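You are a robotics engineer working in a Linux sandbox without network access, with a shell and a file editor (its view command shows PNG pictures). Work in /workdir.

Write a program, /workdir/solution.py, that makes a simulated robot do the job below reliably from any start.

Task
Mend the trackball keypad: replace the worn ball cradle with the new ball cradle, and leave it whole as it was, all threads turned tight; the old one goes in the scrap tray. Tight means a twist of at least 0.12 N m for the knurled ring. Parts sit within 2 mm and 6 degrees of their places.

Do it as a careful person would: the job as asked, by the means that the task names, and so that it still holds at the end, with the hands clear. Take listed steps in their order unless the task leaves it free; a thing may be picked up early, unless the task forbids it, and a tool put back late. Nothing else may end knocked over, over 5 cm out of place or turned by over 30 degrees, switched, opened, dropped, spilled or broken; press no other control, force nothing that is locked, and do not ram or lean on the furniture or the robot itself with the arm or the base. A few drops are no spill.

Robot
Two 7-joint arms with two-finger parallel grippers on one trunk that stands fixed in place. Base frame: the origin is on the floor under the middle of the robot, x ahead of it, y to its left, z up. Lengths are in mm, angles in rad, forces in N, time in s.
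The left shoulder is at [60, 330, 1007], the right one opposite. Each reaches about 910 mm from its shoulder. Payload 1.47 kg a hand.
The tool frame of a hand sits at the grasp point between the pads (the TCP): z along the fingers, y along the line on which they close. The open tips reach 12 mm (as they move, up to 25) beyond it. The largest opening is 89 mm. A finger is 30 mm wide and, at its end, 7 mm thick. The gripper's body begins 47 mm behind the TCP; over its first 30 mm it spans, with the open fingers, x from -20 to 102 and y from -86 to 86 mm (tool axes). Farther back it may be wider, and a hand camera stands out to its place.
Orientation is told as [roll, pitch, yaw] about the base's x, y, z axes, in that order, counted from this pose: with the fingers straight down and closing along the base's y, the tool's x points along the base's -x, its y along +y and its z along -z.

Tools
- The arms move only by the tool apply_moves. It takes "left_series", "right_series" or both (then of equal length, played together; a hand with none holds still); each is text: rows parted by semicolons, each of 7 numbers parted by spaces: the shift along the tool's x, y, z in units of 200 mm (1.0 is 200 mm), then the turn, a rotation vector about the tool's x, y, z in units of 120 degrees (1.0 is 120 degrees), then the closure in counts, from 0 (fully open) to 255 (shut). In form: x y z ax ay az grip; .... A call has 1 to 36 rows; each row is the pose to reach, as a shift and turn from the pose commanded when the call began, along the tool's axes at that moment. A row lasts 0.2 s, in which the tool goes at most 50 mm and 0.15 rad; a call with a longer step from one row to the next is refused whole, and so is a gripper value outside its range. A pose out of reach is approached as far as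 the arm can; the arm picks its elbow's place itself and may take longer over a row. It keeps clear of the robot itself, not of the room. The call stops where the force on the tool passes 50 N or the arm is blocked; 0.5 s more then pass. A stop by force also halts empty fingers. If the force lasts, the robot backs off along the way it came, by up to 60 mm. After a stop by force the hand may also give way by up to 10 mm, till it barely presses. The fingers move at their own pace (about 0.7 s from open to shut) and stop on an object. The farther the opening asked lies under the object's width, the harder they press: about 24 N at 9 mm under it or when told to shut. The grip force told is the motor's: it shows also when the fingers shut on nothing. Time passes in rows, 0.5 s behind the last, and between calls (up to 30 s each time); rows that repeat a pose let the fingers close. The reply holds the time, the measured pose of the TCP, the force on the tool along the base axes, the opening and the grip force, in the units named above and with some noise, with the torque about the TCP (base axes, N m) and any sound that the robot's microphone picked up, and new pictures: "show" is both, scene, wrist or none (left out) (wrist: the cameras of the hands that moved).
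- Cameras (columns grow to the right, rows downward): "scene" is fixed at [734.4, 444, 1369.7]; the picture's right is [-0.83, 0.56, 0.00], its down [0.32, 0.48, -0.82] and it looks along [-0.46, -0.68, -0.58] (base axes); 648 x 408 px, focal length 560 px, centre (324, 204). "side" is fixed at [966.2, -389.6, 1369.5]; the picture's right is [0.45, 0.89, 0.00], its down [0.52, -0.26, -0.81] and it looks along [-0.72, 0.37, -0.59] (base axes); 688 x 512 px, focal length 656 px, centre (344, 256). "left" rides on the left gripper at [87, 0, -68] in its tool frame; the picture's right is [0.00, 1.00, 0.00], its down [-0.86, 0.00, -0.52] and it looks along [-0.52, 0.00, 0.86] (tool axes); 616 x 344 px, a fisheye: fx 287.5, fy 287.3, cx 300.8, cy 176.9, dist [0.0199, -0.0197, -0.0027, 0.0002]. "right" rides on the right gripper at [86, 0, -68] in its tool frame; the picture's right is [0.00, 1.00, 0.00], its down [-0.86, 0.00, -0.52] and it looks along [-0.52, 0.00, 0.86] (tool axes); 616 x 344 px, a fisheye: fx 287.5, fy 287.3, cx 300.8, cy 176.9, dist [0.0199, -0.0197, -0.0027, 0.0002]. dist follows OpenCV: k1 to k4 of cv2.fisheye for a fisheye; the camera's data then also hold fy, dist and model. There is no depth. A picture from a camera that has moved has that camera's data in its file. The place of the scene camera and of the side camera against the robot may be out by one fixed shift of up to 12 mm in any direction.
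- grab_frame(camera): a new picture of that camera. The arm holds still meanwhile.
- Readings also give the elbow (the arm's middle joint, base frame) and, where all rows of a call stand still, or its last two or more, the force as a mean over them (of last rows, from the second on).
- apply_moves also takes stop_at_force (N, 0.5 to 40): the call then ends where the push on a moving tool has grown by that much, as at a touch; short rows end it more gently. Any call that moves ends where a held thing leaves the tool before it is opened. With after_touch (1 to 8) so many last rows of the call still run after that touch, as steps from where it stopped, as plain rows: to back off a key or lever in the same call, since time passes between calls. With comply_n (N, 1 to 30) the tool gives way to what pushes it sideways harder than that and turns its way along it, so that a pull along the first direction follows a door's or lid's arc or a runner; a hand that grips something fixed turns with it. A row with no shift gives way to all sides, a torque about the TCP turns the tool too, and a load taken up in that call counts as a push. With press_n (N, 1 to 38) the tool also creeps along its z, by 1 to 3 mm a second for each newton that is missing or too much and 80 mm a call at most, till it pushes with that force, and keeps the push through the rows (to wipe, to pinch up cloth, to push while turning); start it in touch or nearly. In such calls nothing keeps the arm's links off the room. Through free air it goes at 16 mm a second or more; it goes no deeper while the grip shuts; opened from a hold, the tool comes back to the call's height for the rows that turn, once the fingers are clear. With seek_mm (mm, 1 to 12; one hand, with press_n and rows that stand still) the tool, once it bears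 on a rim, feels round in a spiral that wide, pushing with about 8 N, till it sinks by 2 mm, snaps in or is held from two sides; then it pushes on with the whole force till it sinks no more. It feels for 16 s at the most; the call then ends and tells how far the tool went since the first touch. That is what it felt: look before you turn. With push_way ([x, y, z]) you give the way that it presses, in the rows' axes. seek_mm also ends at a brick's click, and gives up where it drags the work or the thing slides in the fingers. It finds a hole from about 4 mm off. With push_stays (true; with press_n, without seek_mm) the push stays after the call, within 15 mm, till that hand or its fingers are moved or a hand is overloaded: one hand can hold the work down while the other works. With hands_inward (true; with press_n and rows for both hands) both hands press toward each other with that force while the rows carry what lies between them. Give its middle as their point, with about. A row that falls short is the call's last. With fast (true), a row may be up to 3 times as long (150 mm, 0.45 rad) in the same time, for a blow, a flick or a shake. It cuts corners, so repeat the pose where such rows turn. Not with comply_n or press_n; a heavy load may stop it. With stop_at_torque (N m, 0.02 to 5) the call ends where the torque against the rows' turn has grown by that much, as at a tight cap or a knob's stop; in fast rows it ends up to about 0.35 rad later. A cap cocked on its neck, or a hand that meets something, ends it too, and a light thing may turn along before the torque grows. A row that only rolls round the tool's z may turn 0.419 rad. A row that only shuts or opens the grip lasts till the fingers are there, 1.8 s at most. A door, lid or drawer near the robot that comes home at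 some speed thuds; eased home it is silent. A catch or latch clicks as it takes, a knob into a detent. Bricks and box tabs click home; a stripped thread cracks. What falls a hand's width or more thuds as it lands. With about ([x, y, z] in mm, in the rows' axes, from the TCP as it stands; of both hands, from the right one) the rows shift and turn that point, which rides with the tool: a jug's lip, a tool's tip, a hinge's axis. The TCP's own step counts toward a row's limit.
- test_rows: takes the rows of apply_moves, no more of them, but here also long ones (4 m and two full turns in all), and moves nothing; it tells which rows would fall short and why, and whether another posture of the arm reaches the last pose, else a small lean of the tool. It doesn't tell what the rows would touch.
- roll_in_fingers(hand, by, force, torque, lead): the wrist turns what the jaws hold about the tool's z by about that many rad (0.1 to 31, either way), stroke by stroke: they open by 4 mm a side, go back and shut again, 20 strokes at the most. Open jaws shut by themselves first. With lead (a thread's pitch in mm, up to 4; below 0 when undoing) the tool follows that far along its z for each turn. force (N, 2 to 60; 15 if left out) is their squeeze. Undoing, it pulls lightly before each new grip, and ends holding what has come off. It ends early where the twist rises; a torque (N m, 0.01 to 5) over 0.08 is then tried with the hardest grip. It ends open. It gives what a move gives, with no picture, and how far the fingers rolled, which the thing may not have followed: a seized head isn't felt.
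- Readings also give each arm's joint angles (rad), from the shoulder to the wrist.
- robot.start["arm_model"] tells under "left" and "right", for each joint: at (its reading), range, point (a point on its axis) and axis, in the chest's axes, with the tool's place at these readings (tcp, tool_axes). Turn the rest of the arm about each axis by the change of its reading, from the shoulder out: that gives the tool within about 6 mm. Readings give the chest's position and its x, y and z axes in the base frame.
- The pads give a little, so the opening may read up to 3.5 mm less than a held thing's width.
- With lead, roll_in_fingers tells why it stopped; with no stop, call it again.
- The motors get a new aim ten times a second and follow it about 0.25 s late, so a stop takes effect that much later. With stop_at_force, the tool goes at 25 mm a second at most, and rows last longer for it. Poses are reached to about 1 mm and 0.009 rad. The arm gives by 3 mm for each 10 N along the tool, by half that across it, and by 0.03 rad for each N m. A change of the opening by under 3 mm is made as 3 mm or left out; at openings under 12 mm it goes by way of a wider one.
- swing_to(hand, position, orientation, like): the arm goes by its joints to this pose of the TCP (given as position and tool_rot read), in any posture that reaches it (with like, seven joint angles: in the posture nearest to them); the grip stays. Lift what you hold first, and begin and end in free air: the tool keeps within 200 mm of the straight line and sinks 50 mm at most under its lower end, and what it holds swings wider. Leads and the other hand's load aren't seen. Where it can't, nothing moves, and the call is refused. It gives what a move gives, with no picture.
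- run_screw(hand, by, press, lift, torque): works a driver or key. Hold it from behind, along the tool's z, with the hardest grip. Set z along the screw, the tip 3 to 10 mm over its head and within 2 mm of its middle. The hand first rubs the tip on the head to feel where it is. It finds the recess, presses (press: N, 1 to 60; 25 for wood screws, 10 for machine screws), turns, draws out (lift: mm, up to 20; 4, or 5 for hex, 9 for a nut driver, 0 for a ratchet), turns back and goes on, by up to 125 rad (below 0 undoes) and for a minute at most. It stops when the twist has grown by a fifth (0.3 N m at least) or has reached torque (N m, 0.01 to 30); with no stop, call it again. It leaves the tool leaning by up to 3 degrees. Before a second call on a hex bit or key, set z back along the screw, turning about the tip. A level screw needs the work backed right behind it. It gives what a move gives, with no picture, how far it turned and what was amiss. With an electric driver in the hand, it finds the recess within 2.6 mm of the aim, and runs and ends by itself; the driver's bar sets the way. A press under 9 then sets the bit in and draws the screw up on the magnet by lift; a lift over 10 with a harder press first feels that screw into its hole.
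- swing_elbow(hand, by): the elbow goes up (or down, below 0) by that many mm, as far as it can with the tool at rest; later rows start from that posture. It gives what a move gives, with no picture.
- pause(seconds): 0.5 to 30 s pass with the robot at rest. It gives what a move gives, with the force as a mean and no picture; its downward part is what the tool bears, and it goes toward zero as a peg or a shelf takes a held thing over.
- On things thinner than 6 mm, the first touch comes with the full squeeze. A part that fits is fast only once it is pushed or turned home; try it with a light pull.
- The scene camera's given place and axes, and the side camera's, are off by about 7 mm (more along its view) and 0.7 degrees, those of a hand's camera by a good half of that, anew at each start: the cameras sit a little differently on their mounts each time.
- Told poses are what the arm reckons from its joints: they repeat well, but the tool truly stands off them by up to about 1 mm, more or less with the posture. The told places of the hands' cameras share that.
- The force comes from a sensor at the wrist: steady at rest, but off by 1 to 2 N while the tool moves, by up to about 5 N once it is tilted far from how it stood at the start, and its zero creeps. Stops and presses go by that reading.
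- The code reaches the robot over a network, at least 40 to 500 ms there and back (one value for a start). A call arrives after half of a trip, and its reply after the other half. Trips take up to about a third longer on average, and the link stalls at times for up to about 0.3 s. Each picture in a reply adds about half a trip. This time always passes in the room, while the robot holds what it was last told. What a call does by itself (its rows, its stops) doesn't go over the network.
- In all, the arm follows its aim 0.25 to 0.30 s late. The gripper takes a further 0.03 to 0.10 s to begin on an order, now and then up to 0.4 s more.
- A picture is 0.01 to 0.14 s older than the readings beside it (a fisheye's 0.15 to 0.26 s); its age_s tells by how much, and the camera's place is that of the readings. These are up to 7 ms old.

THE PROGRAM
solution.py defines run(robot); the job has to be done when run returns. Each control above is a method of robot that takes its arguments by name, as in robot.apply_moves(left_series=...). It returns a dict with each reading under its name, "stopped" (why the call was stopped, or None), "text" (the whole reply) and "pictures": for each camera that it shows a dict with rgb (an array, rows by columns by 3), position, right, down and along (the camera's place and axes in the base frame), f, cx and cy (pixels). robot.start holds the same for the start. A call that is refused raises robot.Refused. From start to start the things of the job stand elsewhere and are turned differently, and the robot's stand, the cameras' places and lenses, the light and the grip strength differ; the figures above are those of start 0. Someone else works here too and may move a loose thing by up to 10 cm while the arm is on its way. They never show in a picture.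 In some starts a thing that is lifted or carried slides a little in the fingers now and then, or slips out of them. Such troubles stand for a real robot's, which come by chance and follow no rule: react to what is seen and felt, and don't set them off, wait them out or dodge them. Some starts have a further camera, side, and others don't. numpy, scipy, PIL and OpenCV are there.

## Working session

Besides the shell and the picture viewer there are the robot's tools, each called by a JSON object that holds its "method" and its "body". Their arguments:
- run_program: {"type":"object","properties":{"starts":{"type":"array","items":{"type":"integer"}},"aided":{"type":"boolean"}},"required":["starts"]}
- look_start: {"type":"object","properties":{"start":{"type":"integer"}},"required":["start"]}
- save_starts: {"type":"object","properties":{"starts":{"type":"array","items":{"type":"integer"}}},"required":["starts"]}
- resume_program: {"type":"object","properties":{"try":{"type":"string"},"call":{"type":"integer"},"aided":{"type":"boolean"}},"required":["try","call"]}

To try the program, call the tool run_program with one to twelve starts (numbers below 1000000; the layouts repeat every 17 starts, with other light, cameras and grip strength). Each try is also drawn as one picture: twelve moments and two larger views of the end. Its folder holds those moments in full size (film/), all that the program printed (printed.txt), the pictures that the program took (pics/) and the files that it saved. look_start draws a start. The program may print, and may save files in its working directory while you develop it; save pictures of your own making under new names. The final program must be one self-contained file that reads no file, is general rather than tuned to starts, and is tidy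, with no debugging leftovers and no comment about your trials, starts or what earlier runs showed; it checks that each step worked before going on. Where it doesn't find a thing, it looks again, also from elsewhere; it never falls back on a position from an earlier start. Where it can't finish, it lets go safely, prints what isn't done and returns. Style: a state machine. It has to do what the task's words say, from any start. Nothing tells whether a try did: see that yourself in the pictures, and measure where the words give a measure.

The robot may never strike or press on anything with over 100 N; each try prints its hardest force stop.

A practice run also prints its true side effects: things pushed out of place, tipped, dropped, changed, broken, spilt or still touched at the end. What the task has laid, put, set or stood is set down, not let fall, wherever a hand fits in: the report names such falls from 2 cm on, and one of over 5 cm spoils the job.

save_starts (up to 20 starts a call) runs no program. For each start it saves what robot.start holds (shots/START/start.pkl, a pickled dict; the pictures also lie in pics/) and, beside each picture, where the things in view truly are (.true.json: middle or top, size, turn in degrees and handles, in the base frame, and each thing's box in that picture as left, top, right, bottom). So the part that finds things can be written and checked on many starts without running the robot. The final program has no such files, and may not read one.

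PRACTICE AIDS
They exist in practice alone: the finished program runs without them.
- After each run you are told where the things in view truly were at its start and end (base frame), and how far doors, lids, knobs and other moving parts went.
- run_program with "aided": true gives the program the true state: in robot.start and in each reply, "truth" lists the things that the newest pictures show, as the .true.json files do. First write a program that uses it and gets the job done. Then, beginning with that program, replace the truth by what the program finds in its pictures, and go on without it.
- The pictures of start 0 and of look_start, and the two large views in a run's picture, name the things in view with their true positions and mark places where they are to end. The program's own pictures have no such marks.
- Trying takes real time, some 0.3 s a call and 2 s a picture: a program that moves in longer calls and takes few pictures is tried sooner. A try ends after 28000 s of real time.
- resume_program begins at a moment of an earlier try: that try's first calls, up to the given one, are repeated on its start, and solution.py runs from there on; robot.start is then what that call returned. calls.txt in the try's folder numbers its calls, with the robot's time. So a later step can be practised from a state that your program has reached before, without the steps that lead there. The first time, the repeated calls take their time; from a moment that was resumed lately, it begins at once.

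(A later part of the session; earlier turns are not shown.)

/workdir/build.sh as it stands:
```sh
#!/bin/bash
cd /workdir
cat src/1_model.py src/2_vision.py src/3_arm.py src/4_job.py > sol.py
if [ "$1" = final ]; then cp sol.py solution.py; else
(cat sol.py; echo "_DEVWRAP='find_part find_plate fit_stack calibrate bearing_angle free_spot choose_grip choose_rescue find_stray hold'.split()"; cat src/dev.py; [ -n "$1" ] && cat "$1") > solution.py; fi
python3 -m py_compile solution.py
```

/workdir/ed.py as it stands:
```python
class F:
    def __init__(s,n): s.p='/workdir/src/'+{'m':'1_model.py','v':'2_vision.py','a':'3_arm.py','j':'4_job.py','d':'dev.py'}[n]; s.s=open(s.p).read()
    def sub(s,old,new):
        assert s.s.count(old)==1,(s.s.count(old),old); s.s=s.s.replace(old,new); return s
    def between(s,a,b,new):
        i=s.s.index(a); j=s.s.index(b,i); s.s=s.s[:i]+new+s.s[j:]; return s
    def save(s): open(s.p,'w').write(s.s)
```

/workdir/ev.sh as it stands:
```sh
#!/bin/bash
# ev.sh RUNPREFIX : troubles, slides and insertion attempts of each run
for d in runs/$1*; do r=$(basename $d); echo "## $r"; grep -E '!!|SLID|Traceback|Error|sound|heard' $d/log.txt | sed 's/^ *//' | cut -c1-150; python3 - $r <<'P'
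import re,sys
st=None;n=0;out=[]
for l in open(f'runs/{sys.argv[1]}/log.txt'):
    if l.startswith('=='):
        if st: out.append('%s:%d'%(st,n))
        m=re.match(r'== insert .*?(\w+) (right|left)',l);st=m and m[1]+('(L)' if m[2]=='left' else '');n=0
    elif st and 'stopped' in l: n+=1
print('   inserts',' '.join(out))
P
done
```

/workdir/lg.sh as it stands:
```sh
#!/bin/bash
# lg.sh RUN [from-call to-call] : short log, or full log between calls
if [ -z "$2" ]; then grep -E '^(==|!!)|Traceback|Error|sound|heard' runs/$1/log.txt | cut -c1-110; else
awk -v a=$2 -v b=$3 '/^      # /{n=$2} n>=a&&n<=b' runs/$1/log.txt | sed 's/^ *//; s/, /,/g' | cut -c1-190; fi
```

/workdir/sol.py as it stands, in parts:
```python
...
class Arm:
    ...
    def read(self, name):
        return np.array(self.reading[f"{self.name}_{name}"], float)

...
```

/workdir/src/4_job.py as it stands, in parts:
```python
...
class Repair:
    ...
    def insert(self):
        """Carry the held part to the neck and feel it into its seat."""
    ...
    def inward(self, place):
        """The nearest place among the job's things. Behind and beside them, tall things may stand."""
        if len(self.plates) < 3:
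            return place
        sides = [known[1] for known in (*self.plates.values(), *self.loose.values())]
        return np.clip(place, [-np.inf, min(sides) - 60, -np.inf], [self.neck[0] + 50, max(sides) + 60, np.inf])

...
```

View /workdir/v/a.png

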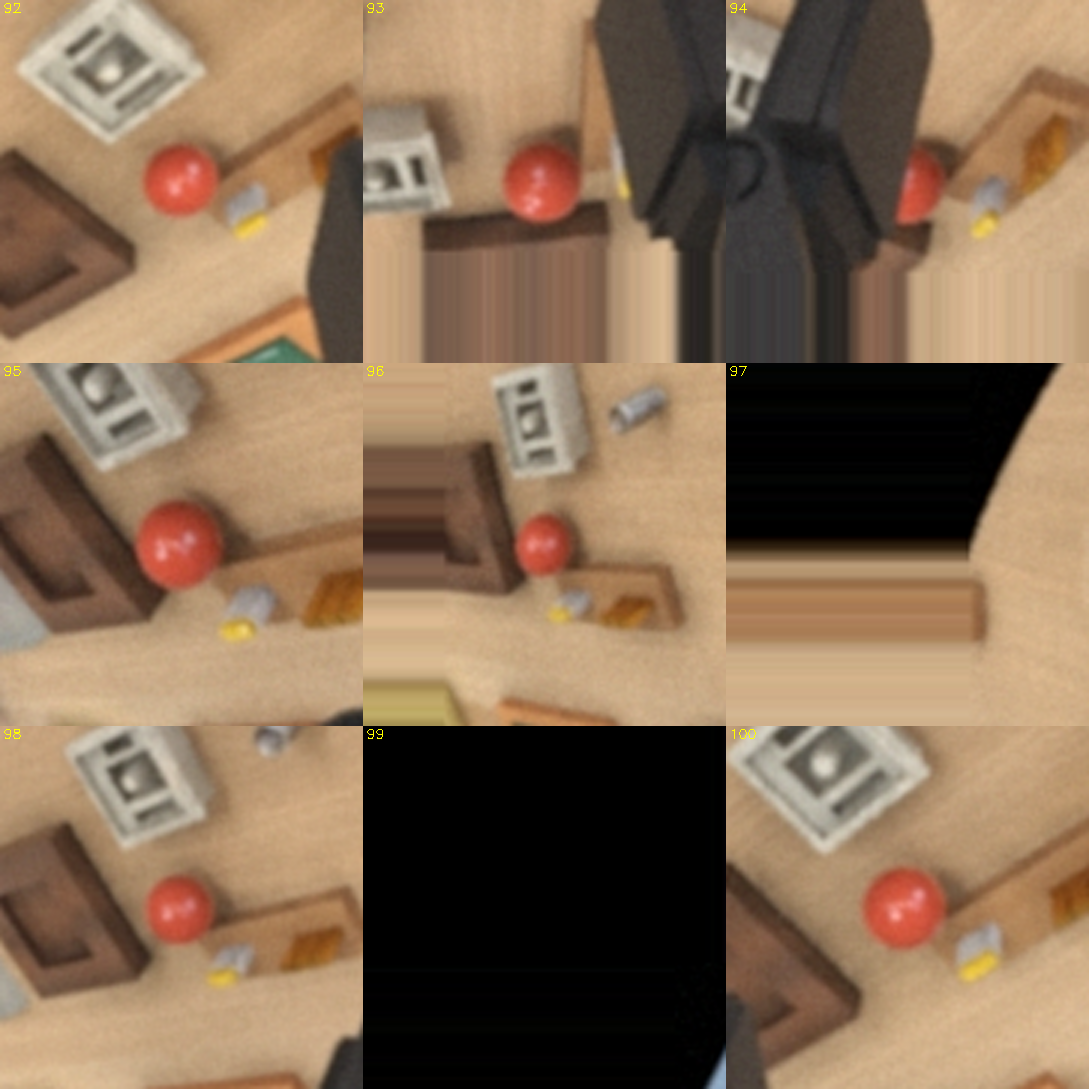

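```bash
cd /workdir && cat > /tmp/e3.py <<'E'
from ed import F
f=F('j')
f.sub("""                station = self.inward(place)
""","""                station = np.clip(self.inward(place), place - [np.inf, 60, 0], place + [np.inf, 60, 0])
""")
f.save()
E
python3 -c "import sys; sys.path.insert(0,'.'); exec(open('/tmp/e3.py').read())" && ./build.sh ex/drop2.py
```

```text
(no output)
```

{"method": "run_program", "body": {"starts": [34], "aided": true}}

```text
start 34: the program ran to its end; ended at 1031 s after 564 calls; force stops 0; side effects: none; picture: runs/028_start34/film.png
truly, at the start (base frame, mm): trackball keypad middle [493.0, -129.0, 814.0], turned -102.0 degrees; ball cradle middle [619.0, -103.0, 808.0], turned -157.0 degrees; tracking ball middle [468.0, -185.0, 844.0], turned -102.0 degrees; ball collar middle [468.0, -185.0, 838.0], turned -102.0 degrees; knurled ring middle [468.0, -185.0, 825.0], turned -102.0 degrees; scrap tray inside top [485.0, 55.0, 804.0], turned -90.0 degrees; dummy spring middle [485.0, -495.0, 814.0], turned -90.0 degrees; contact leaf middle [585.0, -531.0, 819.0], turned -90.0 degrees; parts dish middle [580.0, -295.0, 809.0], turned -90.0 degrees; giant switch housing middle [485.0, -575.0, 812.0], turned -87.0 degrees; slotted holder middle [585.0, -555.0, 806.0], turned -90.0 degrees; light module middle [585.0, -581.0, 819.0], turned -90.0 degrees; keyboard switch middle [718.0, -430.0, 812.0], turned -98.0 degrees; keyboard switch middle [721.0, -395.0, 812.0], turned -89.0 degrees; keyboard switch middle [720.0, -359.0, 812.0], turned -84.0 degrees; keyboard switch middle [718.0, -466.0, 812.0], turned -92.0 degrees
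truly, at the end (base frame, mm): trackball keypad middle [492.0, -129.0, 814.0], turned -103.0 degrees; ball cradle middle [466.0, -185.0, 830.0], turned 137.0 degrees; tracking ball middle [466.0, -185.0, 844.0], turned 129.0 degrees; ball collar middle [466.0, -185.0, 838.0], turned -103.0 degrees; knurled ring middle [466.0, -185.0, 825.0], turned 104.0 degrees; worn ball cradle middle [487.0, 55.0, 812.0], turned -124.0 degrees; scrap tray inside top [485.0, 55.0, 804.0], turned -90.0 degrees; dummy spring middle [483.0, -497.0, 814.0], turned -92.0 degrees; giant switch housing middle [486.0, -576.0, 812.0], turned -88.0 degrees; water jug middle [550.0, 340.0, 884.0], turned 90.0 degrees; contact leaf middle [585.0, -531.0, 819.0], turned -90.0 degrees; light module middle [585.0, -581.0, 819.0], turned -90.0 degrees; slotted holder middle [585.0, -555.0, 806.0], turned -90.0 degrees; lamp plinth middle [540.0, -690.0, 810.0], turned -90.0 degrees
truly, parts that move: switch opener lever turns from 60 (shut) to 0 (open) degrees: 60 at the start, 60 to 60 on the way, 60 at the end
DROP g ball 13/17 z 821.0 tilt 104 off 43 neck 181
set_down: dropped
DROP cradle 6/26 z 831.0 tilt 28 off 22 neck 45
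set_down: dropped
DROP g ball 16/18 z 817.0 tilt 117 off 348 neck 349
insert: dropped
rescue: the fingers met something beside the tracking ball
rescue: the fingers met something beside the tracking ball
The ring is tight at 0.21 N m.
The keypad is mended, and the worn cradle is in the scrap tray.
```

```bash
cd /workdir && cat src/dev.py && ./build.sh && tail -3 solution.py
```

```text
# ---- development wrapper (not part of the final program) ----
import pickle, time as _time, traceback
_F=open('log.txt','w'); _P=[]; _T={}; _S={'state':'','n':0}
def _log(*a): print(*a,file=_F,flush=True)
def _fmt(x):
    if isinstance(x,(Part,Plate)): return x.name
    if isinstance(x,np.ndarray): return str(np.round(x,2).tolist()) if x.size<9 else '..'
    if isinstance(x,(float,np.floating)): return '%.2f'%x
    if isinstance(x,(tuple,list)): return '..' if x and isinstance(x[0],(Arc,View)) else '('+' '.join(map(_fmt,x))+')'
    if x is None or isinstance(x,(bool,int,str,np.bool_)): return str(x)
    return getattr(x,'__name__','.')
def _wrap(owner,name,state=False):
    f=owner[name] if isinstance(owner,dict) else getattr(owner,name)
    def g(*a,**k):
        if state:
            _S['state']=name; st=a[0].part
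            _log('==',name,st.name if st else '',a[0].arm.name,'call',_S['n'],'t',a[0].arm.reading['time'])
        try: r=f(*a,**k)
        except Trouble as e:
            if state: _log('!! TROUBLE',e,'call',_S['n']); 'aim' in str(e) and _log('   TEXT',_S['text'].replace('\n',' | '))
            raise
        if not state: _log('  ',name,' '.join(_fmt(x) for x in a if not isinstance(x,(View,Repair,Arm))),'->',_fmt(r))
        return r
    g.__name__=name
    if isinstance(owner,dict): owner[name]=g
    else: setattr(owner,name,g)
for _n in 'survey rescue unscrew fetch set_down insert verify tighten inspect recover give_up'.split(): _wrap(Repair,_n,True)
for _n in _DEVWRAP: 
    for _o in (Repair,Arm,globals()):
        if (_n in _o if isinstance(_o,dict) else hasattr(_o,_n)): _wrap(_o,_n); break
_fn=Repair.feel_neck
def _feel(self): _fn(self); _log('   neck',_fmt(self.neck))
Repair.feel_neck=_feel
_sih=Arm.sight_in_hand
def _sight(self,view):
    a=self.foot_in_hand.copy(); r=_sih(self,view); _log('   INHAND',self.part.name,_fmt(self.foot_in_hand-a),'tilt',round(np.degrees(np.arccos(min(1,(self.axes@self.axis_in_hand)[2]))),1),'' if r else 'SLID'); return r
Arm.sight_in_hand=_sight
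_av=Arm.look
def _view(self):
    v=_av(self); picture=v.picture
    _P.append(dict(picture,cam=self.name,tag='%s%d'%(_S['state'],_S['n']),mount=self.mount.copy(),clear=np.packbits(v.clear>0),point=self.point,axes=self.axes,part=self.part and self.part.name,foot=self.foot if self.part else None,truth=dict(_T)))
    _log('   pic',len(_P)-1); return v
Arm.look=_view
class _Rec:
    def __init__(s,r): s.r=r; s.start=r.start; s.Refused=r.Refused; s.note(r.start)
    def note(s,r):
        for x in r.get('truth') or []:
            n=x['name']
            if n in('trackball keypad','ball cradle','worn ball cradle','tracking ball','ball collar','knurled ring','scrap tray','parts dish'):
                v=(x['centre'],x['yaw'],x['tilt'])
                if _T.get(n)!=v: _T[n]=v; _log('      TRUE',n,*v)
    def __getattr__(s,n):
        def f(**k):
            r=getattr(s.r,n)(**k); _S['n']+=1; s.note(r)
            h='left' if 'left_series' in k else 'right'
            if h+'_position' in r and n!='pause':
                _log('      #',_S['n'],h[0],r[h+'_position'],r[h+'_tool_rot'],'F',r[h+'_contact_force'],'Tz',r[h+'_wrist_torque'][2],'w',r[h+'_gripper_width'],'J',np.round(r[h+'_joint angles'],2).tolist(),(r['stopped'] or '').replace('the force on the tool changed by as much as was asked','F').replace(' (right hand)','').replace('; the commanded pose now lies','|').split('|')[0][:200],[l for l in r['text'].split('\n') if 'sound' in l or 'heard' in l] or '')
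            _S['text']=r.get('text','')
            return r
        return f
_run=run
def run(robot):
    try: _run(_Rec(robot))
    except Exception: _log(traceback.format_exc()); raise
    finally: pickle.dump(_P,open('pics.pkl','wb'))
    try: _run(_Rec(robot))
    except Exception: _log(traceback.format_exc()); raise
    finally: pickle.dump(_P,open('pics.pkl','wb'))
```

{"method": "run_program", "body": {"starts": [102,103,104,105,106,107,108,109,110]}}

```text
start 102: the program ran to its end; ended at 684 s after 382 calls; force stops 0; side effects: none; picture: runs/029_start102/film.png
truly, at the start (base frame, mm): trackball keypad middle [493.0, -129.0, 814.0], turned -102.0 degrees; ball cradle middle [619.0, -103.0, 808.0], turned -157.0 degrees; tracking ball middle [468.0, -185.0, 844.0], turned -102.0 degrees; ball collar middle [468.0, -185.0, 838.0], turned -102.0 degrees; knurled ring middle [468.0, -185.0, 825.0], turned -102.0 degrees; scrap tray inside top [485.0, 55.0, 804.0], turned -90.0 degrees; parts dish middle [580.0, -295.0, 809.0], turned -90.0 degrees; dummy spring middle [485.0, -495.0, 814.0], turned -90.0 degrees; scrap tray middle [485.0, 55.0, 809.0], turned -90.0 degrees; giant switch housing middle [485.0, -575.0, 812.0], turned -87.0 degrees; electric screwdriver middle [545.0, 157.0, 808.0], turned -10.0 degrees; contact leaf middle [585.0, -531.0, 819.0], turned -90.0 degrees; switch opener lever middle [751.0, -140.0, 1016.0], turned to 60.0 degrees (shut 60.0, open 0.0)
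truly, at the end (base frame, mm): trackball keypad middle [492.0, -130.0, 814.0], turned -102.0 degrees; ball cradle middle [467.0, -186.0, 830.0], turned 138.0 degrees; tracking ball middle [467.0, -186.0, 844.0], turned -103.0 degrees; ball collar middle [468.0, -186.0, 838.0], turned -102.0 degrees; knurled ring middle [468.0, -186.0, 825.0], turned 60.0 degrees; worn ball cradle middle [487.0, 54.0, 812.0], turned -107.0 degrees; scrap tray inside top [485.0, 55.0, 804.0], turned -90.0 degrees; dummy spring middle [485.0, -495.0, 814.0], turned -90.0 degrees; water jug middle [550.0, 340.0, 884.0], turned 90.0 degrees; giant switch housing middle [485.0, -575.0, 812.0], turned -87.0 degrees; contact leaf middle [585.0, -531.0, 819.0], turned -90.0 degrees; light module middle [585.0, -581.0, 819.0], turned -90.0 degrees; slotted holder middle [585.0, -555.0, 806.0], turned -90.0 degrees; lamp plinth middle [540.0, -690.0, 810.0], turned -90.0 degrees
truly, parts that move: switch opener lever turns from 60 (shut) to 0 (open) degrees: 60 at the start, 60 to 60 on the way, 60 at the end
The ring is tight at 0.22 N m.
The keypad is mended, and the worn cradle is in the scrap tray.

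start 103: the program ran to its end; ended at 611 s after 378 calls; force stops 0; side effects: none; picture: runs/029_start103/film.png
truly, at the start (base frame, mm): trackball keypad middle [585.0, -13.0, 814.0], turned -74.0 degrees; ball cradle middle [450.0, -310.0, 808.0], turned 62.0 degrees; tracking ball middle [590.0, -74.0, 844.0], turned -74.0 degrees; ball collar middle [590.0, -74.0, 838.0], turned -74.0 degrees; knurled ring middle [590.0, -74.0, 825.0], turned -74.0 degrees; scrap tray inside top [444.0, 30.0, 804.0], turned 88.0 degrees; dummy spring middle [485.0, -395.0, 814.0], turned -90.0 degrees; giant switch housing middle [485.0, -475.0, 812.0], turned -87.0 degrees; contact leaf middle [585.0, -431.0, 819.0], turned -90.0 degrees; slotted holder middle [585.0, -455.0, 806.0], turned -90.0 degrees; light module middle [585.0, -481.0, 819.0], turned -90.0 degrees; parts dish middle [580.0, -195.0, 809.0], turned -90.0 degrees; scrap tray middle [444.0, 30.0, 809.0], turned 88.0 degrees; keyboard switch middle [718.0, -330.0, 812.0], turned -98.0 degrees; keyboard switch middle [718.0, -366.0, 812.0], turned -92.0 degrees; keyboard switch middle [721.0, -295.0, 812.0], turned -89.0 degrees
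truly, at the end (base frame, mm): trackball keypad middle [584.0, -13.0, 814.0], turned -74.0 degrees; ball cradle middle [589.0, -74.0, 830.0], turned 45.0 degrees; tracking ball middle [589.0, -74.0, 844.0], turned -74.0 degrees; ball collar middle [588.0, -74.0, 838.0], turned -74.0 degrees; knurled ring middle [588.0, -74.0, 825.0], turned 127.0 degrees; worn ball cradle middle [444.0, 30.0, 812.0], turned -85.0 degrees; scrap tray inside top [444.0, 30.0, 804.0], turned 88.0 degrees; water jug middle [550.0, 440.0, 884.0], turned 90.0 degrees; giant switch housing middle [485.0, -475.0, 812.0], turned -87.0 degrees; dummy spring middle [485.0, -395.0, 814.0], turned -90.0 degrees; lamp plinth middle [540.0, -590.0, 810.0], turned -90.0 degrees; light module middle [585.0, -481.0, 819.0], turned -90.0 degrees; contact leaf middle [585.0, -431.0, 819.0], turned -90.0 degrees; slotted holder middle [585.0, -455.0, 806.0], turned -90.0 degrees; electric screwdriver middle [545.0, 257.0, 808.0], turned -10.0 degrees
truly, parts that move: switch opener lever turns from 60 (shut) to 0 (open) degrees: 60 at the start, 60 to 60 on the way, 60 at the end
insert: the knurled ring slipped out of the fingers
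The ring is tight at 0.21 N m.
The keypad is mended, and the worn cradle is in the scrap tray.

start 104: the program ran to its end; ended at 550 s after 344 calls; force stops 0; side effects: none; picture: runs/029_start104/film.png
truly, at the start (base frame, mm): trackball keypad middle [515.0, 32.0, 814.0], turned -107.0 degrees; ball cradle middle [415.0, -167.0, 808.0], turned 87.0 degrees; tracking ball middle [486.0, -22.0, 844.0], turned -107.0 degrees; ball collar middle [486.0, -22.0, 838.0], turned -107.0 degrees; knurled ring middle [486.0, -22.0, 825.0], turned -107.0 degrees; scrap tray inside top [435.0, 205.0, 804.0], turned -90.0 degrees; scrap tray middle [435.0, 205.0, 809.0], turned -90.0 degrees; parts dish middle [530.0, -145.0, 809.0], turned -90.0 degrees; switch opener lever middle [701.0, 10.0, 1016.0], turned to 60.0 degrees (shut 60.0, open 0.0); electric screwdriver middle [495.0, 307.0, 808.0], turned -10.0 degrees; dummy spring middle [435.0, -345.0, 814.0], turned -90.0 degrees; water jug middle [500.0, 490.0, 884.0], turned 90.0 degrees; contact leaf middle [535.0, -381.0, 819.0], turned -90.0 degrees
truly, at the end (base frame, mm): trackball keypad middle [514.0, 31.0, 814.0], turned -107.0 degrees; ball cradle middle [485.0, -22.0, 830.0], turned 133.0 degrees; tracking ball middle [485.0, -22.0, 844.0], turned -112.0 degrees; ball collar middle [485.0, -22.0, 838.0], turned -107.0 degrees; knurled ring middle [485.0, -22.0, 825.0], turned 93.0 degrees; worn ball cradle middle [437.0, 206.0, 812.0], turned -128.0 degrees; scrap tray inside top [435.0, 205.0, 804.0], turned -90.0 degrees; water jug middle [500.0, 490.0, 884.0], turned 90.0 degrees; giant switch housing middle [435.0, -425.0, 812.0], turned -87.0 degrees; dummy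 spring middle [435.0, -345.0, 814.0], turned -90.0 degrees; lamp plinth middle [490.0, -540.0, 810.0], turned -90.0 degrees; light module middle [535.0, -431.0, 819.0], turned -90.0 degrees; contact leaf middle [535.0, -381.0, 819.0], turned -90.0 degrees; electric screwdriver middle [495.0, 307.0, 808.0], turned -10.0 degrees; slotted holder middle [535.0, -405.0, 806.0], turned -90.0 degrees; scrap tray middle [435.0, 205.0, 809.0], turned -90.0 degrees
truly, parts that move: switch opener lever turns from 60 (shut) to 0 (open) degrees: 60 at the start, 60 to 60 on the way, 60 at the end
The ring is tight at 0.21 N m.
The keypad is mended, and the worn cradle is in the scrap tray.

start 105: the program ran to its end; ended at 720 s after 368 calls; force stops 0; side effects: none; picture: runs/029_start105/film.png
truly, at the start (base frame, mm): trackball keypad middle [643.0, -25.0, 814.0], turned -91.0 degrees; ball cradle middle [683.0, -288.0, 808.0], turned 39.0 degrees; tracking ball middle [630.0, -85.0, 844.0], turned -91.0 degrees; ball collar middle [630.0, -85.0, 838.0], turned -91.0 degrees; knurled ring middle [630.0, -85.0, 825.0], turned -91.0 degrees; scrap tray inside top [585.0, 155.0, 804.0], turned -90.0 degrees; dummy spring middle [585.0, -395.0, 814.0], turned -90.0 degrees; scrap tray middle [585.0, 155.0, 809.0], turned -90.0 degrees; parts dish middle [680.0, -195.0, 809.0], turned -90.0 degrees; giant switch housing middle [585.0, -475.0, 812.0], turned -87.0 degrees; electric screwdriver middle [645.0, 257.0, 808.0], turned -10.0 degrees; contact leaf middle [685.0, -431.0, 819.0], turned -90.0 degrees; slotted holder middle [685.0, -455.0, 806.0], turned -90.0 degrees; light module middle [685.0, -481.0, 819.0], turned -90.0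 degrees
truly, at the end (base frame, mm): trackball keypad middle [643.0, -26.0, 814.0], turned -91.0 degrees; ball cradle middle [629.0, -85.0, 830.0], turned 25.0 degrees; tracking ball middle [629.0, -85.0, 844.0], turned -92.0 degrees; ball collar middle [629.0, -85.0, 838.0], turned -92.0 degrees; knurled ring middle [629.0, -85.0, 825.0], turned 112.0 degrees; worn ball cradle middle [586.0, 155.0, 812.0], turned -101.0 degrees; scrap tray inside top [585.0, 155.0, 804.0], turned -90.0 degrees; giant switch housing middle [585.0, -475.0, 812.0], turned -87.0 degrees; dummy spring middle [585.0, -395.0, 814.0], turned -90.0 degrees; water jug middle [650.0, 440.0, 884.0], turned 90.0 degrees
truly, parts that move: switch opener lever turns from 60 (shut) to 0 (open) degrees: 60 at the start, 60 to 60 on the way, 60 at the end
The ring is tight at 0.22 N m.
The keypad is mended, and the worn cradle is in the scrap tray.

start 106: the program ran to its end; ended at 637 s after 397 calls; force stops 0; side effects: none; picture: runs/029_start106/film.png
truly, at the start (base frame, mm): trackball keypad middle [603.0, -53.0, 814.0], turned -85.0 degrees; ball cradle middle [503.0, -145.0, 808.0], turned 13.0 degrees; tracking ball middle [597.0, -114.0, 844.0], turned -85.0 degrees; ball collar middle [597.0, -114.0, 838.0], turned -85.0 degrees; knurled ring middle [597.0, -114.0, 825.0], turned -85.0 degrees; scrap tray inside top [535.0, 105.0, 804.0], turned -90.0 degrees; scrap tray middle [535.0, 105.0, 809.0], turned -90.0 degrees; electric screwdriver middle [595.0, 207.0, 808.0], turned -10.0 degrees; dummy spring middle [535.0, -445.0, 814.0], turned -90.0 degrees; parts dish middle [630.0, -245.0, 809.0], turned -90.0 degrees; water jug middle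 [600.0, 390.0, 884.0], turned 90.0 degrees; giant switch housing middle [535.0, -525.0, 812.0], turned -87.0 degrees; contact leaf middle [635.0, -481.0, 819.0], turned -90.0 degrees
truly, at the end (base frame, mm): trackball keypad middle [603.0, -53.0, 814.0], turned -85.0 degrees; ball cradle middle [597.0, -114.0, 830.0], turned 34.0 degrees; tracking ball middle [597.0, -114.0, 844.0], turned -86.0 degrees; ball collar middle [596.0, -114.0, 838.0], turned -90.0 degrees; knurled ring middle [597.0, -114.0, 825.0], turned 119.0 degrees; worn ball cradle middle [537.0, 105.0, 812.0], turned -92.0 degrees; scrap tray inside top [535.0, 105.0, 804.0], turned -90.0 degrees; dummy spring middle [535.0, -445.0, 814.0], turned -90.0 degrees; giant switch housing middle [535.0, -525.0, 812.0], turned -87.0 degrees; water jug middle [600.0, 390.0, 884.0], turned 90.0 degrees; contact leaf middle [635.0, -481.0, 819.0], turned -90.0 degrees; light module middle [635.0, -531.0, 819.0], turned -90.0 degrees
truly, parts that move: switch opener lever turns from 60 (shut) to 0 (open) degrees: 60 at the start, 60 to 60 on the way, 60 at the end
insert: the tracking ball has slid in the fingers
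insert: the knurled ring slipped out of the fingers
The ring is tight at 0.21 N m.
The keypad is mended, and the worn cradle is in the scrap tray.

start 107: the program ran to its end; ended at 638 s after 368 calls; force stops 0; side effects: none; picture: runs/029_start107/film.png
truly, at the start (base frame, mm): trackball keypad middle [542.0, -71.0, 814.0], turned -100.0 degrees; ball cradle middle [485.0, -234.0, 808.0], turned 36.0 degrees; tracking ball middle [520.0, -127.0, 844.0], turned -100.0 degrees; ball collar middle [520.0, -127.0, 838.0], turned -100.0 degrees; knurled ring middle [520.0, -127.0, 825.0], turned -100.0 degrees; scrap tray inside top [485.0, 105.0, 804.0], turned -90.0 degrees; dummy spring middle [485.0, -445.0, 814.0], turned -90.0 degrees; parts dish middle [580.0, -245.0, 809.0], turned -90.0 degrees; scrap tray middle [485.0, 105.0, 809.0], turned -90.0 degrees; electric screwdriver middle [545.0, 207.0, 808.0], turned -10.0 degrees; giant switch housing middle [485.0, -525.0, 812.0], turned -87.0 degrees; contact leaf middle [585.0, -481.0, 819.0], turned -90.0 degrees; slotted holder middle [585.0, -505.0, 806.0], turned -90.0 degrees; light module middle [585.0, -531.0, 819.0], turned -90.0 degrees; water jug middle [550.0, 390.0, 884.0], turned 90.0 degrees; switch opener lever middle [751.0, -90.0, 1016.0], turned to 60.0 degrees (shut 60.0, open 0.0)
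truly, at the end (base frame, mm): trackball keypad middle [542.0, -71.0, 814.0], turned -100.0 degrees; ball cradle middle [519.0, -128.0, 830.0], turned 19.0 degrees; tracking ball middle [519.0, -128.0, 844.0], turned -101.0 degrees; ball collar middle [520.0, -128.0, 838.0], turned -101.0 degrees; knurled ring middle [519.0, -127.0, 825.0], turned 26.0 degrees; worn ball cradle middle [487.0, 105.0, 812.0], turned -109.0 degrees; scrap tray inside top [485.0, 105.0, 804.0], turned -90.0 degrees; dummy spring middle [485.0, -445.0, 814.0], turned -90.0 degrees; water jug middle [550.0, 390.0, 884.0], turned 90.0 degrees; giant switch housing middle [485.0, -525.0, 812.0], turned -87.0 degrees; contact leaf middle [585.0, -481.0, 819.0], turned -90.0 degrees; light module middle [585.0, -531.0, 819.0], turned -90.0 degrees; slotted holder middle [585.0, -505.0, 806.0], turned -90.0 degrees; lamp plinth middle [540.0, -640.0, 810.0], turned -90.0 degrees
truly, parts that move: switch opener lever turns from 60 (shut) to 0 (open) degrees: 60 at the start, 60 to 60 on the way, 60 at the end
The ring is tight at 0.22 N m.
The keypad is mended, and the worn cradle is in the scrap tray.

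start 108: the program ran to its end; ended at 756 s after 395 calls; force stops 0; side effects: none; picture: runs/029_start108/film.png
truly, at the start (base frame, mm): trackball keypad middle [582.0, 71.0, 814.0], turned -85.0 degrees; ball cradle middle [580.0, -172.0, 808.0], turned -165.0 degrees; tracking ball middle [576.0, 10.0, 844.0], turned -85.0 degrees; ball collar middle [576.0, 10.0, 838.0], turned -85.0 degrees; knurled ring middle [576.0, 10.0, 825.0], turned -85.0 degrees; scrap tray inside top [585.0, 255.0, 804.0], turned -90.0 degrees; scrap tray middle [585.0, 255.0, 809.0], turned -90.0 degrees; electric screwdriver middle [645.0, 357.0, 808.0], turned -10.0 degrees; dummy spring middle [585.0, -295.0, 814.0], turned -90.0 degrees; water jug middle [650.0, 540.0, 884.0], turned 90.0 degrees; giant switch housing middle [585.0, -375.0, 812.0], turned -87.0 degrees; parts dish middle [680.0, -95.0, 809.0], turned -90.0 degrees
truly, at the end (base frame, mm): trackball keypad middle [582.0, 71.0, 814.0], turned -85.0 degrees; ball cradle middle [575.0, 11.0, 830.0], turned 145.0 degrees; tracking ball middle [575.0, 11.0, 844.0], turned -92.0 degrees; ball collar middle [575.0, 11.0, 838.0], turned -84.0 degrees; knurled ring middle [575.0, 10.0, 825.0], turned 112.0 degrees; worn ball cradle middle [586.0, 255.0, 812.0], turned -62.0 degrees; scrap tray inside top [585.0, 255.0, 804.0], turned -90.0 degrees; giant switch housing middle [585.0, -375.0, 812.0], turned -87.0 degrees; water jug middle [650.0, 540.0, 884.0], turned 90.0 degrees; dummy spring middle [585.0, -295.0, 814.0], turned -90.0 degrees
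truly, parts that move: switch opener lever turns from 60 (shut) to 0 (open) degrees: 60 at the start, 60 to 60 on the way, 60 at the end
The ring is tight at 0.20 N m.
The keypad is mended, and the worn cradle is in the scrap tray.

start 109: the program ran to its end; ended at 703 s after 403 calls; force stops 0; side effects: none; picture: runs/029_start109/film.png
truly, at the start (base frame, mm): trackball keypad middle [508.0, 66.0, 814.0], turned -85.0 degrees; ball cradle middle [479.0, -117.0, 808.0], turned -33.0 degrees; tracking ball middle [501.0, 5.0, 844.0], turned -85.0 degrees; ball collar middle [501.0, 5.0, 838.0], turned -85.0 degrees; knurled ring middle [501.0, 5.0, 825.0], turned -85.0 degrees; scrap tray inside top [485.0, 255.0, 804.0], turned -90.0 degrees; scrap tray middle [485.0, 255.0, 809.0], turned -90.0 degrees; dummy spring middle [485.0, -295.0, 814.0], turned -90.0 degrees; electric screwdriver middle [545.0, 357.0, 808.0], turned -10.0 degrees; parts dish middle [580.0, -95.0, 809.0], turned -90.0 degrees; giant switch housing middle [485.0, -375.0, 812.0], turned -87.0 degrees; switch opener lever middle [751.0, 60.0, 1016.0], turned to 60.0 degrees (shut 60.0, open 0.0); contact leaf middle [585.0, -331.0, 819.0], turned -90.0 degrees; slotted holder middle [585.0, -355.0, 806.0], turned -90.0 degrees; light module middle [585.0, -381.0, 819.0], turned -90.0 degrees
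truly, at the end (base frame, mm): trackball keypad middle [508.0, 66.0, 814.0], turned -85.0 degrees; ball cradle middle [501.0, 5.0, 830.0], turned -85.0 degrees; tracking ball middle [501.0, 5.0, 844.0], turned -94.0 degrees; ball collar middle [502.0, 5.0, 838.0], turned -85.0 degrees; knurled ring middle [501.0, 5.0, 825.0], turned 178.0 degrees; worn ball cradle middle [487.0, 256.0, 812.0], turned -106.0 degrees; scrap tray inside top [485.0, 255.0, 804.0], turned -90.0 degrees; water jug middle [550.0, 540.0, 884.0], turned 90.0 degrees; giant switch housing middle [485.0, -375.0, 812.0], turned -87.0 degrees; lamp plinth middle [540.0, -490.0, 810.0], turned -90.0 degrees; dummy spring middle [485.0, -295.0, 814.0], turned -90.0 degrees; electric screwdriver middle [545.0, 357.0, 808.0], turned -10.0 degrees; light module middle [585.0, -381.0, 819.0], turned -90.0 degrees; scrap tray middle [485.0, 255.0, 809.0], turned -90.0 degrees; contact leaf middle [585.0, -331.0, 819.0], turned -90.0 degrees; slotted holder middle [585.0, -355.0, 806.0], turned -90.0 degrees
truly, parts that move: switch opener lever turns from 60 (shut) to 0 (open) degrees: 60 at the start, 60 to 60 on the way, 60 at the end
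set_down: the knurled ring slipped out of the fingers
rescue: the fingers met something beside the knurled ring
The ring is tight at 0.20 N m.
The keypad is mended, and the worn cradle is in the scrap tray.

start 110: the program ran to its end; ended at 548 s after 339 calls; force stops 0; side effects: none; picture: runs/029_start110/film.png
truly, at the start (base frame, mm): trackball keypad middle [472.0, -57.0, 814.0], turned -97.0 degrees; ball cradle middle [403.0, -260.0, 808.0], turned 22.0 degrees; tracking ball middle [453.0, -115.0, 844.0], turned -97.0 degrees; ball collar middle [453.0, -115.0, 838.0], turned -97.0 degrees; knurled ring middle [453.0, -115.0, 825.0], turned -97.0 degrees; scrap tray inside top [435.0, 105.0, 804.0], turned -90.0 degrees; parts dish middle [530.0, -245.0, 809.0], turned -90.0 degrees; dummy spring middle [435.0, -445.0, 814.0], turned -90.0 degrees; contact leaf middle [535.0, -481.0, 819.0], turned -90.0 degrees; giant switch housing middle [435.0, -525.0, 812.0], turned -87.0 degrees; scrap tray middle [435.0, 105.0, 809.0], turned -90.0 degrees; switch opener lever middle [701.0, -90.0, 1016.0], turned to 60.0 degrees (shut 60.0, open 0.0); slotted holder middle [535.0, -505.0, 806.0], turned -90.0 degrees; light module middle [535.0, -531.0, 819.0], turned -90.0 degrees; keyboard switch middle [670.0, -309.0, 812.0], turned -84.0 degrees; keyboard switch middle [671.0, -345.0, 812.0], turned -89.0 degrees
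truly, at the end (base frame, mm): trackball keypad middle [472.0, -57.0, 814.0], turned -97.0 degrees; ball cradle middle [452.0, -115.0, 830.0], turned 22.0 degrees; tracking ball middle [452.0, -115.0, 844.0], turned -97.0 degrees; ball collar middle [453.0, -115.0, 838.0], turned -97.0 degrees; knurled ring middle [453.0, -115.0, 825.0], turned 34.0 degrees; worn ball cradle middle [435.0, 106.0, 812.0], turned -111.0 degrees; scrap tray inside top [435.0, 105.0, 804.0], turned -90.0 degrees; water jug middle [500.0, 390.0, 884.0], turned 90.0 degrees; dummy spring middle [435.0, -445.0, 814.0], turned -90.0 degrees; giant switch housing middle [435.0, -525.0, 812.0], turned -87.0 degrees; contact leaf middle [535.0, -481.0, 819.0], turned -90.0 degrees; light module middle [535.0, -531.0, 819.0], turned -90.0 degrees; slotted holder middle [535.0, -505.0, 806.0], turned -90.0 degrees; lamp plinth middle [490.0, -640.0, 810.0], turned -90.0 degrees; electric screwdriver middle [495.0, 207.0, 808.0], turned -10.0 degrees; parts dish middle [530.0, -245.0, 809.0], turned -90.0 degrees
truly, parts that move: switch opener lever turns from 60 (shut) to 0 (open) degrees: 60 at the start, 60 to 60 on the way, 60 at the end
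The ring is tight at 0.19 N m.
The keypad is mended, and the worn cradle is in the scrap tray.
```

```bash
cd /workdir && ./ev.sh 029; for r in 103 106 109; do n=$(grep -m1 -oP 'slipped out.*call \K\d+' runs/029_start$r/log.txt); echo "=== $r call $n"; ./lg.sh 029_start$r $((n-4)) $((n+1)) | cut -c1-210; done
```

```text
## 029_start102
   inserts cradle:12 ball:1 collar:1 ring:1
## 029_start103
!! TROUBLE the knurled ring slipped out of the fingers call 278
   inserts cradle:1 ball:1 collar:1 ring:1 ring:1
## 029_start104
INHAND knurled ring [1.63, 0.78, 0.48] tilt 0.3 SLID
   inserts cradle:1 ball:1 collar:1 ring:1
## 029_start105
INHAND tracking ball [-2.05, -0.58, 0.22] tilt 0.1 SLID
INHAND worn ball cradle [-1.89, -0.12, 0.75] tilt 1.7 SLID
   inserts cradle:1 ball:1 collar:1 ring:1
## 029_start106
INHAND tracking ball [-0.03, -0.2, -3.82] tilt 0.1 SLID
!! TROUBLE the tracking ball has slid in the fingers call 221
!! TROUBLE the knurled ring slipped out of the fingers call 297
   inserts cradle:1 ball:0 ball:1 collar:1 ring:1 ring:1
## 029_start107
   inserts cradle:8 ball:1 collar:1 ring:1
## 029_start108
   inserts cradle(L):1 ball:1 collar:1 ring:1
## 029_start109
!! TROUBLE the knurled ring slipped out of the fingers call 108
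!! TROUBLE the fingers met something beside the knurled ring call 134
   inserts cradle:1 ball:1 collar:1 ring:1
## 029_start110
   inserts cradle:1 ball:1 collar:1 ring:1
=== 103 call 278
# 274 r [496.7,-103.7,824.7] [-0.004,0.005,0.225] F [0.3,0.5,-0.2] Tz 0.0 w 66.0 J [-0.15,0.34,0.65,2.12,-0.3,0.77,-2.67]  
# 275 r [496.6,-103.4,825.1] [-0.004,0.004,0.234] F [0.3,0.4,0.2] Tz -0.01 w 54.8 J [-0.15,0.34,0.65,2.12,-0.3,0.77,-2.68]  
hold knurled ring [496.47,-103.24,800.2] -> None
# 276 r [496.8,-103.1,830.0] [-0.004,0.005,0.234] F [0.1,0.5,-0.7] Tz -0.01 w 54.8 J [-0.15,0.33,0.65,2.12,-0.29,0.78,-2.69]  
== insert knurled ring right call 276 t 430.8
# 277 r [495.9,-103.6,866.3] [-0.004,0.005,0.234] F [0.3,0.6,-0.7] Tz 0.0 w 54.8 J [-0.18,0.26,0.69,2.1,-0.22,0.86,-2.74]  
# 278 r [521.6,-95.6,888.3] [-0.003,0.005,0.225] F [0.3,0.4,-0.1] Tz -0.01 w 44.0 J [-0.16,0.31,0.68,1.96,-0.24,0.96,-2.73] stopped in row 4: the held thing left the tool; the commanded pose
!! TROUBLE the knurled ring slipped out of the fingers call 278
== recover knurled ring right call 278 t 435.1
# 279 r [521.4,-95.6,899.6] [-0.003,0.003,0.225] F [0.6,0.8,0.1] Tz -0.01 w 44.0 J [-0.16,0.29,0.69,1.95,-0.22,0.98,-2.74]  
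== rescue knurled ring right call 279 t 436.1
=== 106 call 297
# 293 r [536.2,-220.2,873.3] [0.0,-0.004,-0.024] F [0.2,0.0,0.1] Tz -0.01 w 65.9 J [-0.33,0.21,0.58,2.11,-0.15,0.86,-2.78]  
# 294 r [535.6,-220.2,824.3] [0.002,-0.002,-0.024] F [0.3,0.0,-0.1] Tz -0.01 w 65.9 J [-0.3,0.31,0.55,2.15,-0.23,0.74,-2.72]  
# 295 r [535.6,-220.3,824.5] [0.002,-0.004,-0.024] F [0.5,-0.3,0.3] Tz 0.0 w 54.4 J [-0.3,0.3,0.55,2.15,-0.23,0.74,-2.72]  
hold knurled ring [535.45,-220.0,800.09] -> None
# 296 r [535.4,-220.1,829.8] [0.0,-0.004,-0.024] F [0.5,-0.2,-1.1] Tz -0.01 w 54.4 J [-0.31,0.29,0.55,2.15,-0.22,0.75,-2.73]  
== insert knurled ring right call 296 t 463.8
# 297 r [536.0,-220.3,848.2] [0.0,-0.002,-0.024] F [0.5,0.0,-0.4] Tz -0.01 w 44.1 J [-0.32,0.26,0.56,2.13,-0.19,0.8,-2.75] stopped in row 5: the held thing left the tool; the commanded pose 
!! TROUBLE the knurled ring slipped out of the fingers call 297
== recover knurled ring right call 297 t 465.2
# 298 r [536.1,-219.9,899.5] [0.002,-0.004,-0.024] F [0.4,0.0,-0.1] Tz -0.01 w 44.1 J [-0.34,0.16,0.59,2.08,-0.11,0.93,-2.81]  
== rescue knurled ring right call 298 t 466.7
=== 109 call 108
# 104 r [500.5,6.2,847.7] [-0.002,0.0,0.401] F [0.3,0.1,-0.2] Tz -0.01 w 54.8 J [0.2,0.46,0.5,1.85,-0.28,0.9,-2.7]  
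neck [500.85,6.29,800.65]
hold knurled ring [500.85,6.29,822.95] -> None
# 105 r [500.5,5.9,852.0] [-0.002,-0.002,0.401] F [0.6,0.0,-0.8] Tz -0.01 w 54.8 J [0.2,0.46,0.51,1.84,-0.28,0.91,-2.7]  
# 106 r [500.8,7.0,879.9] [-0.002,-0.002,0.401] F [0.2,-0.2,-0.9] Tz -0.02 w 54.8 J [0.19,0.42,0.52,1.81,-0.25,0.98,-2.72]  
== set_down knurled ring right call 106 t 182.6
free_spot [501.19,7.11,855.15] (.) False -> [516.0,-196.0,800.65]
# 107 r [500.8,6.6,892.9] [-0.002,-0.002,0.399] F [0.2,-0.2,-1.1] Tz -0.01 w 54.8 J [0.19,0.4,0.53,1.8,-0.24,1.0,-2.73]  
# 108 r [506.8,-73.6,877.7] [0.002,0.0,0.251] F [0.2,0.2,0.3] Tz 0.01 w 44.0 J [0.06,0.28,0.5,1.99,-0.17,0.91,-2.75] stopped in row 8: the held thing left the tool; the commanded pose is now
!! TROUBLE the knurled ring slipped out of the fingers call 108
== recover knurled ring right call 108 t 186.0
# 109 r [506.7,-74.2,899.5] [0.002,0.0,0.251] F [0.5,-0.2,-0.3] Tz -0.01 w 44.0 J [0.05,0.25,0.5,1.97,-0.14,0.96,-2.77]  
== rescue knurled ring right call 109 t 187.1
```

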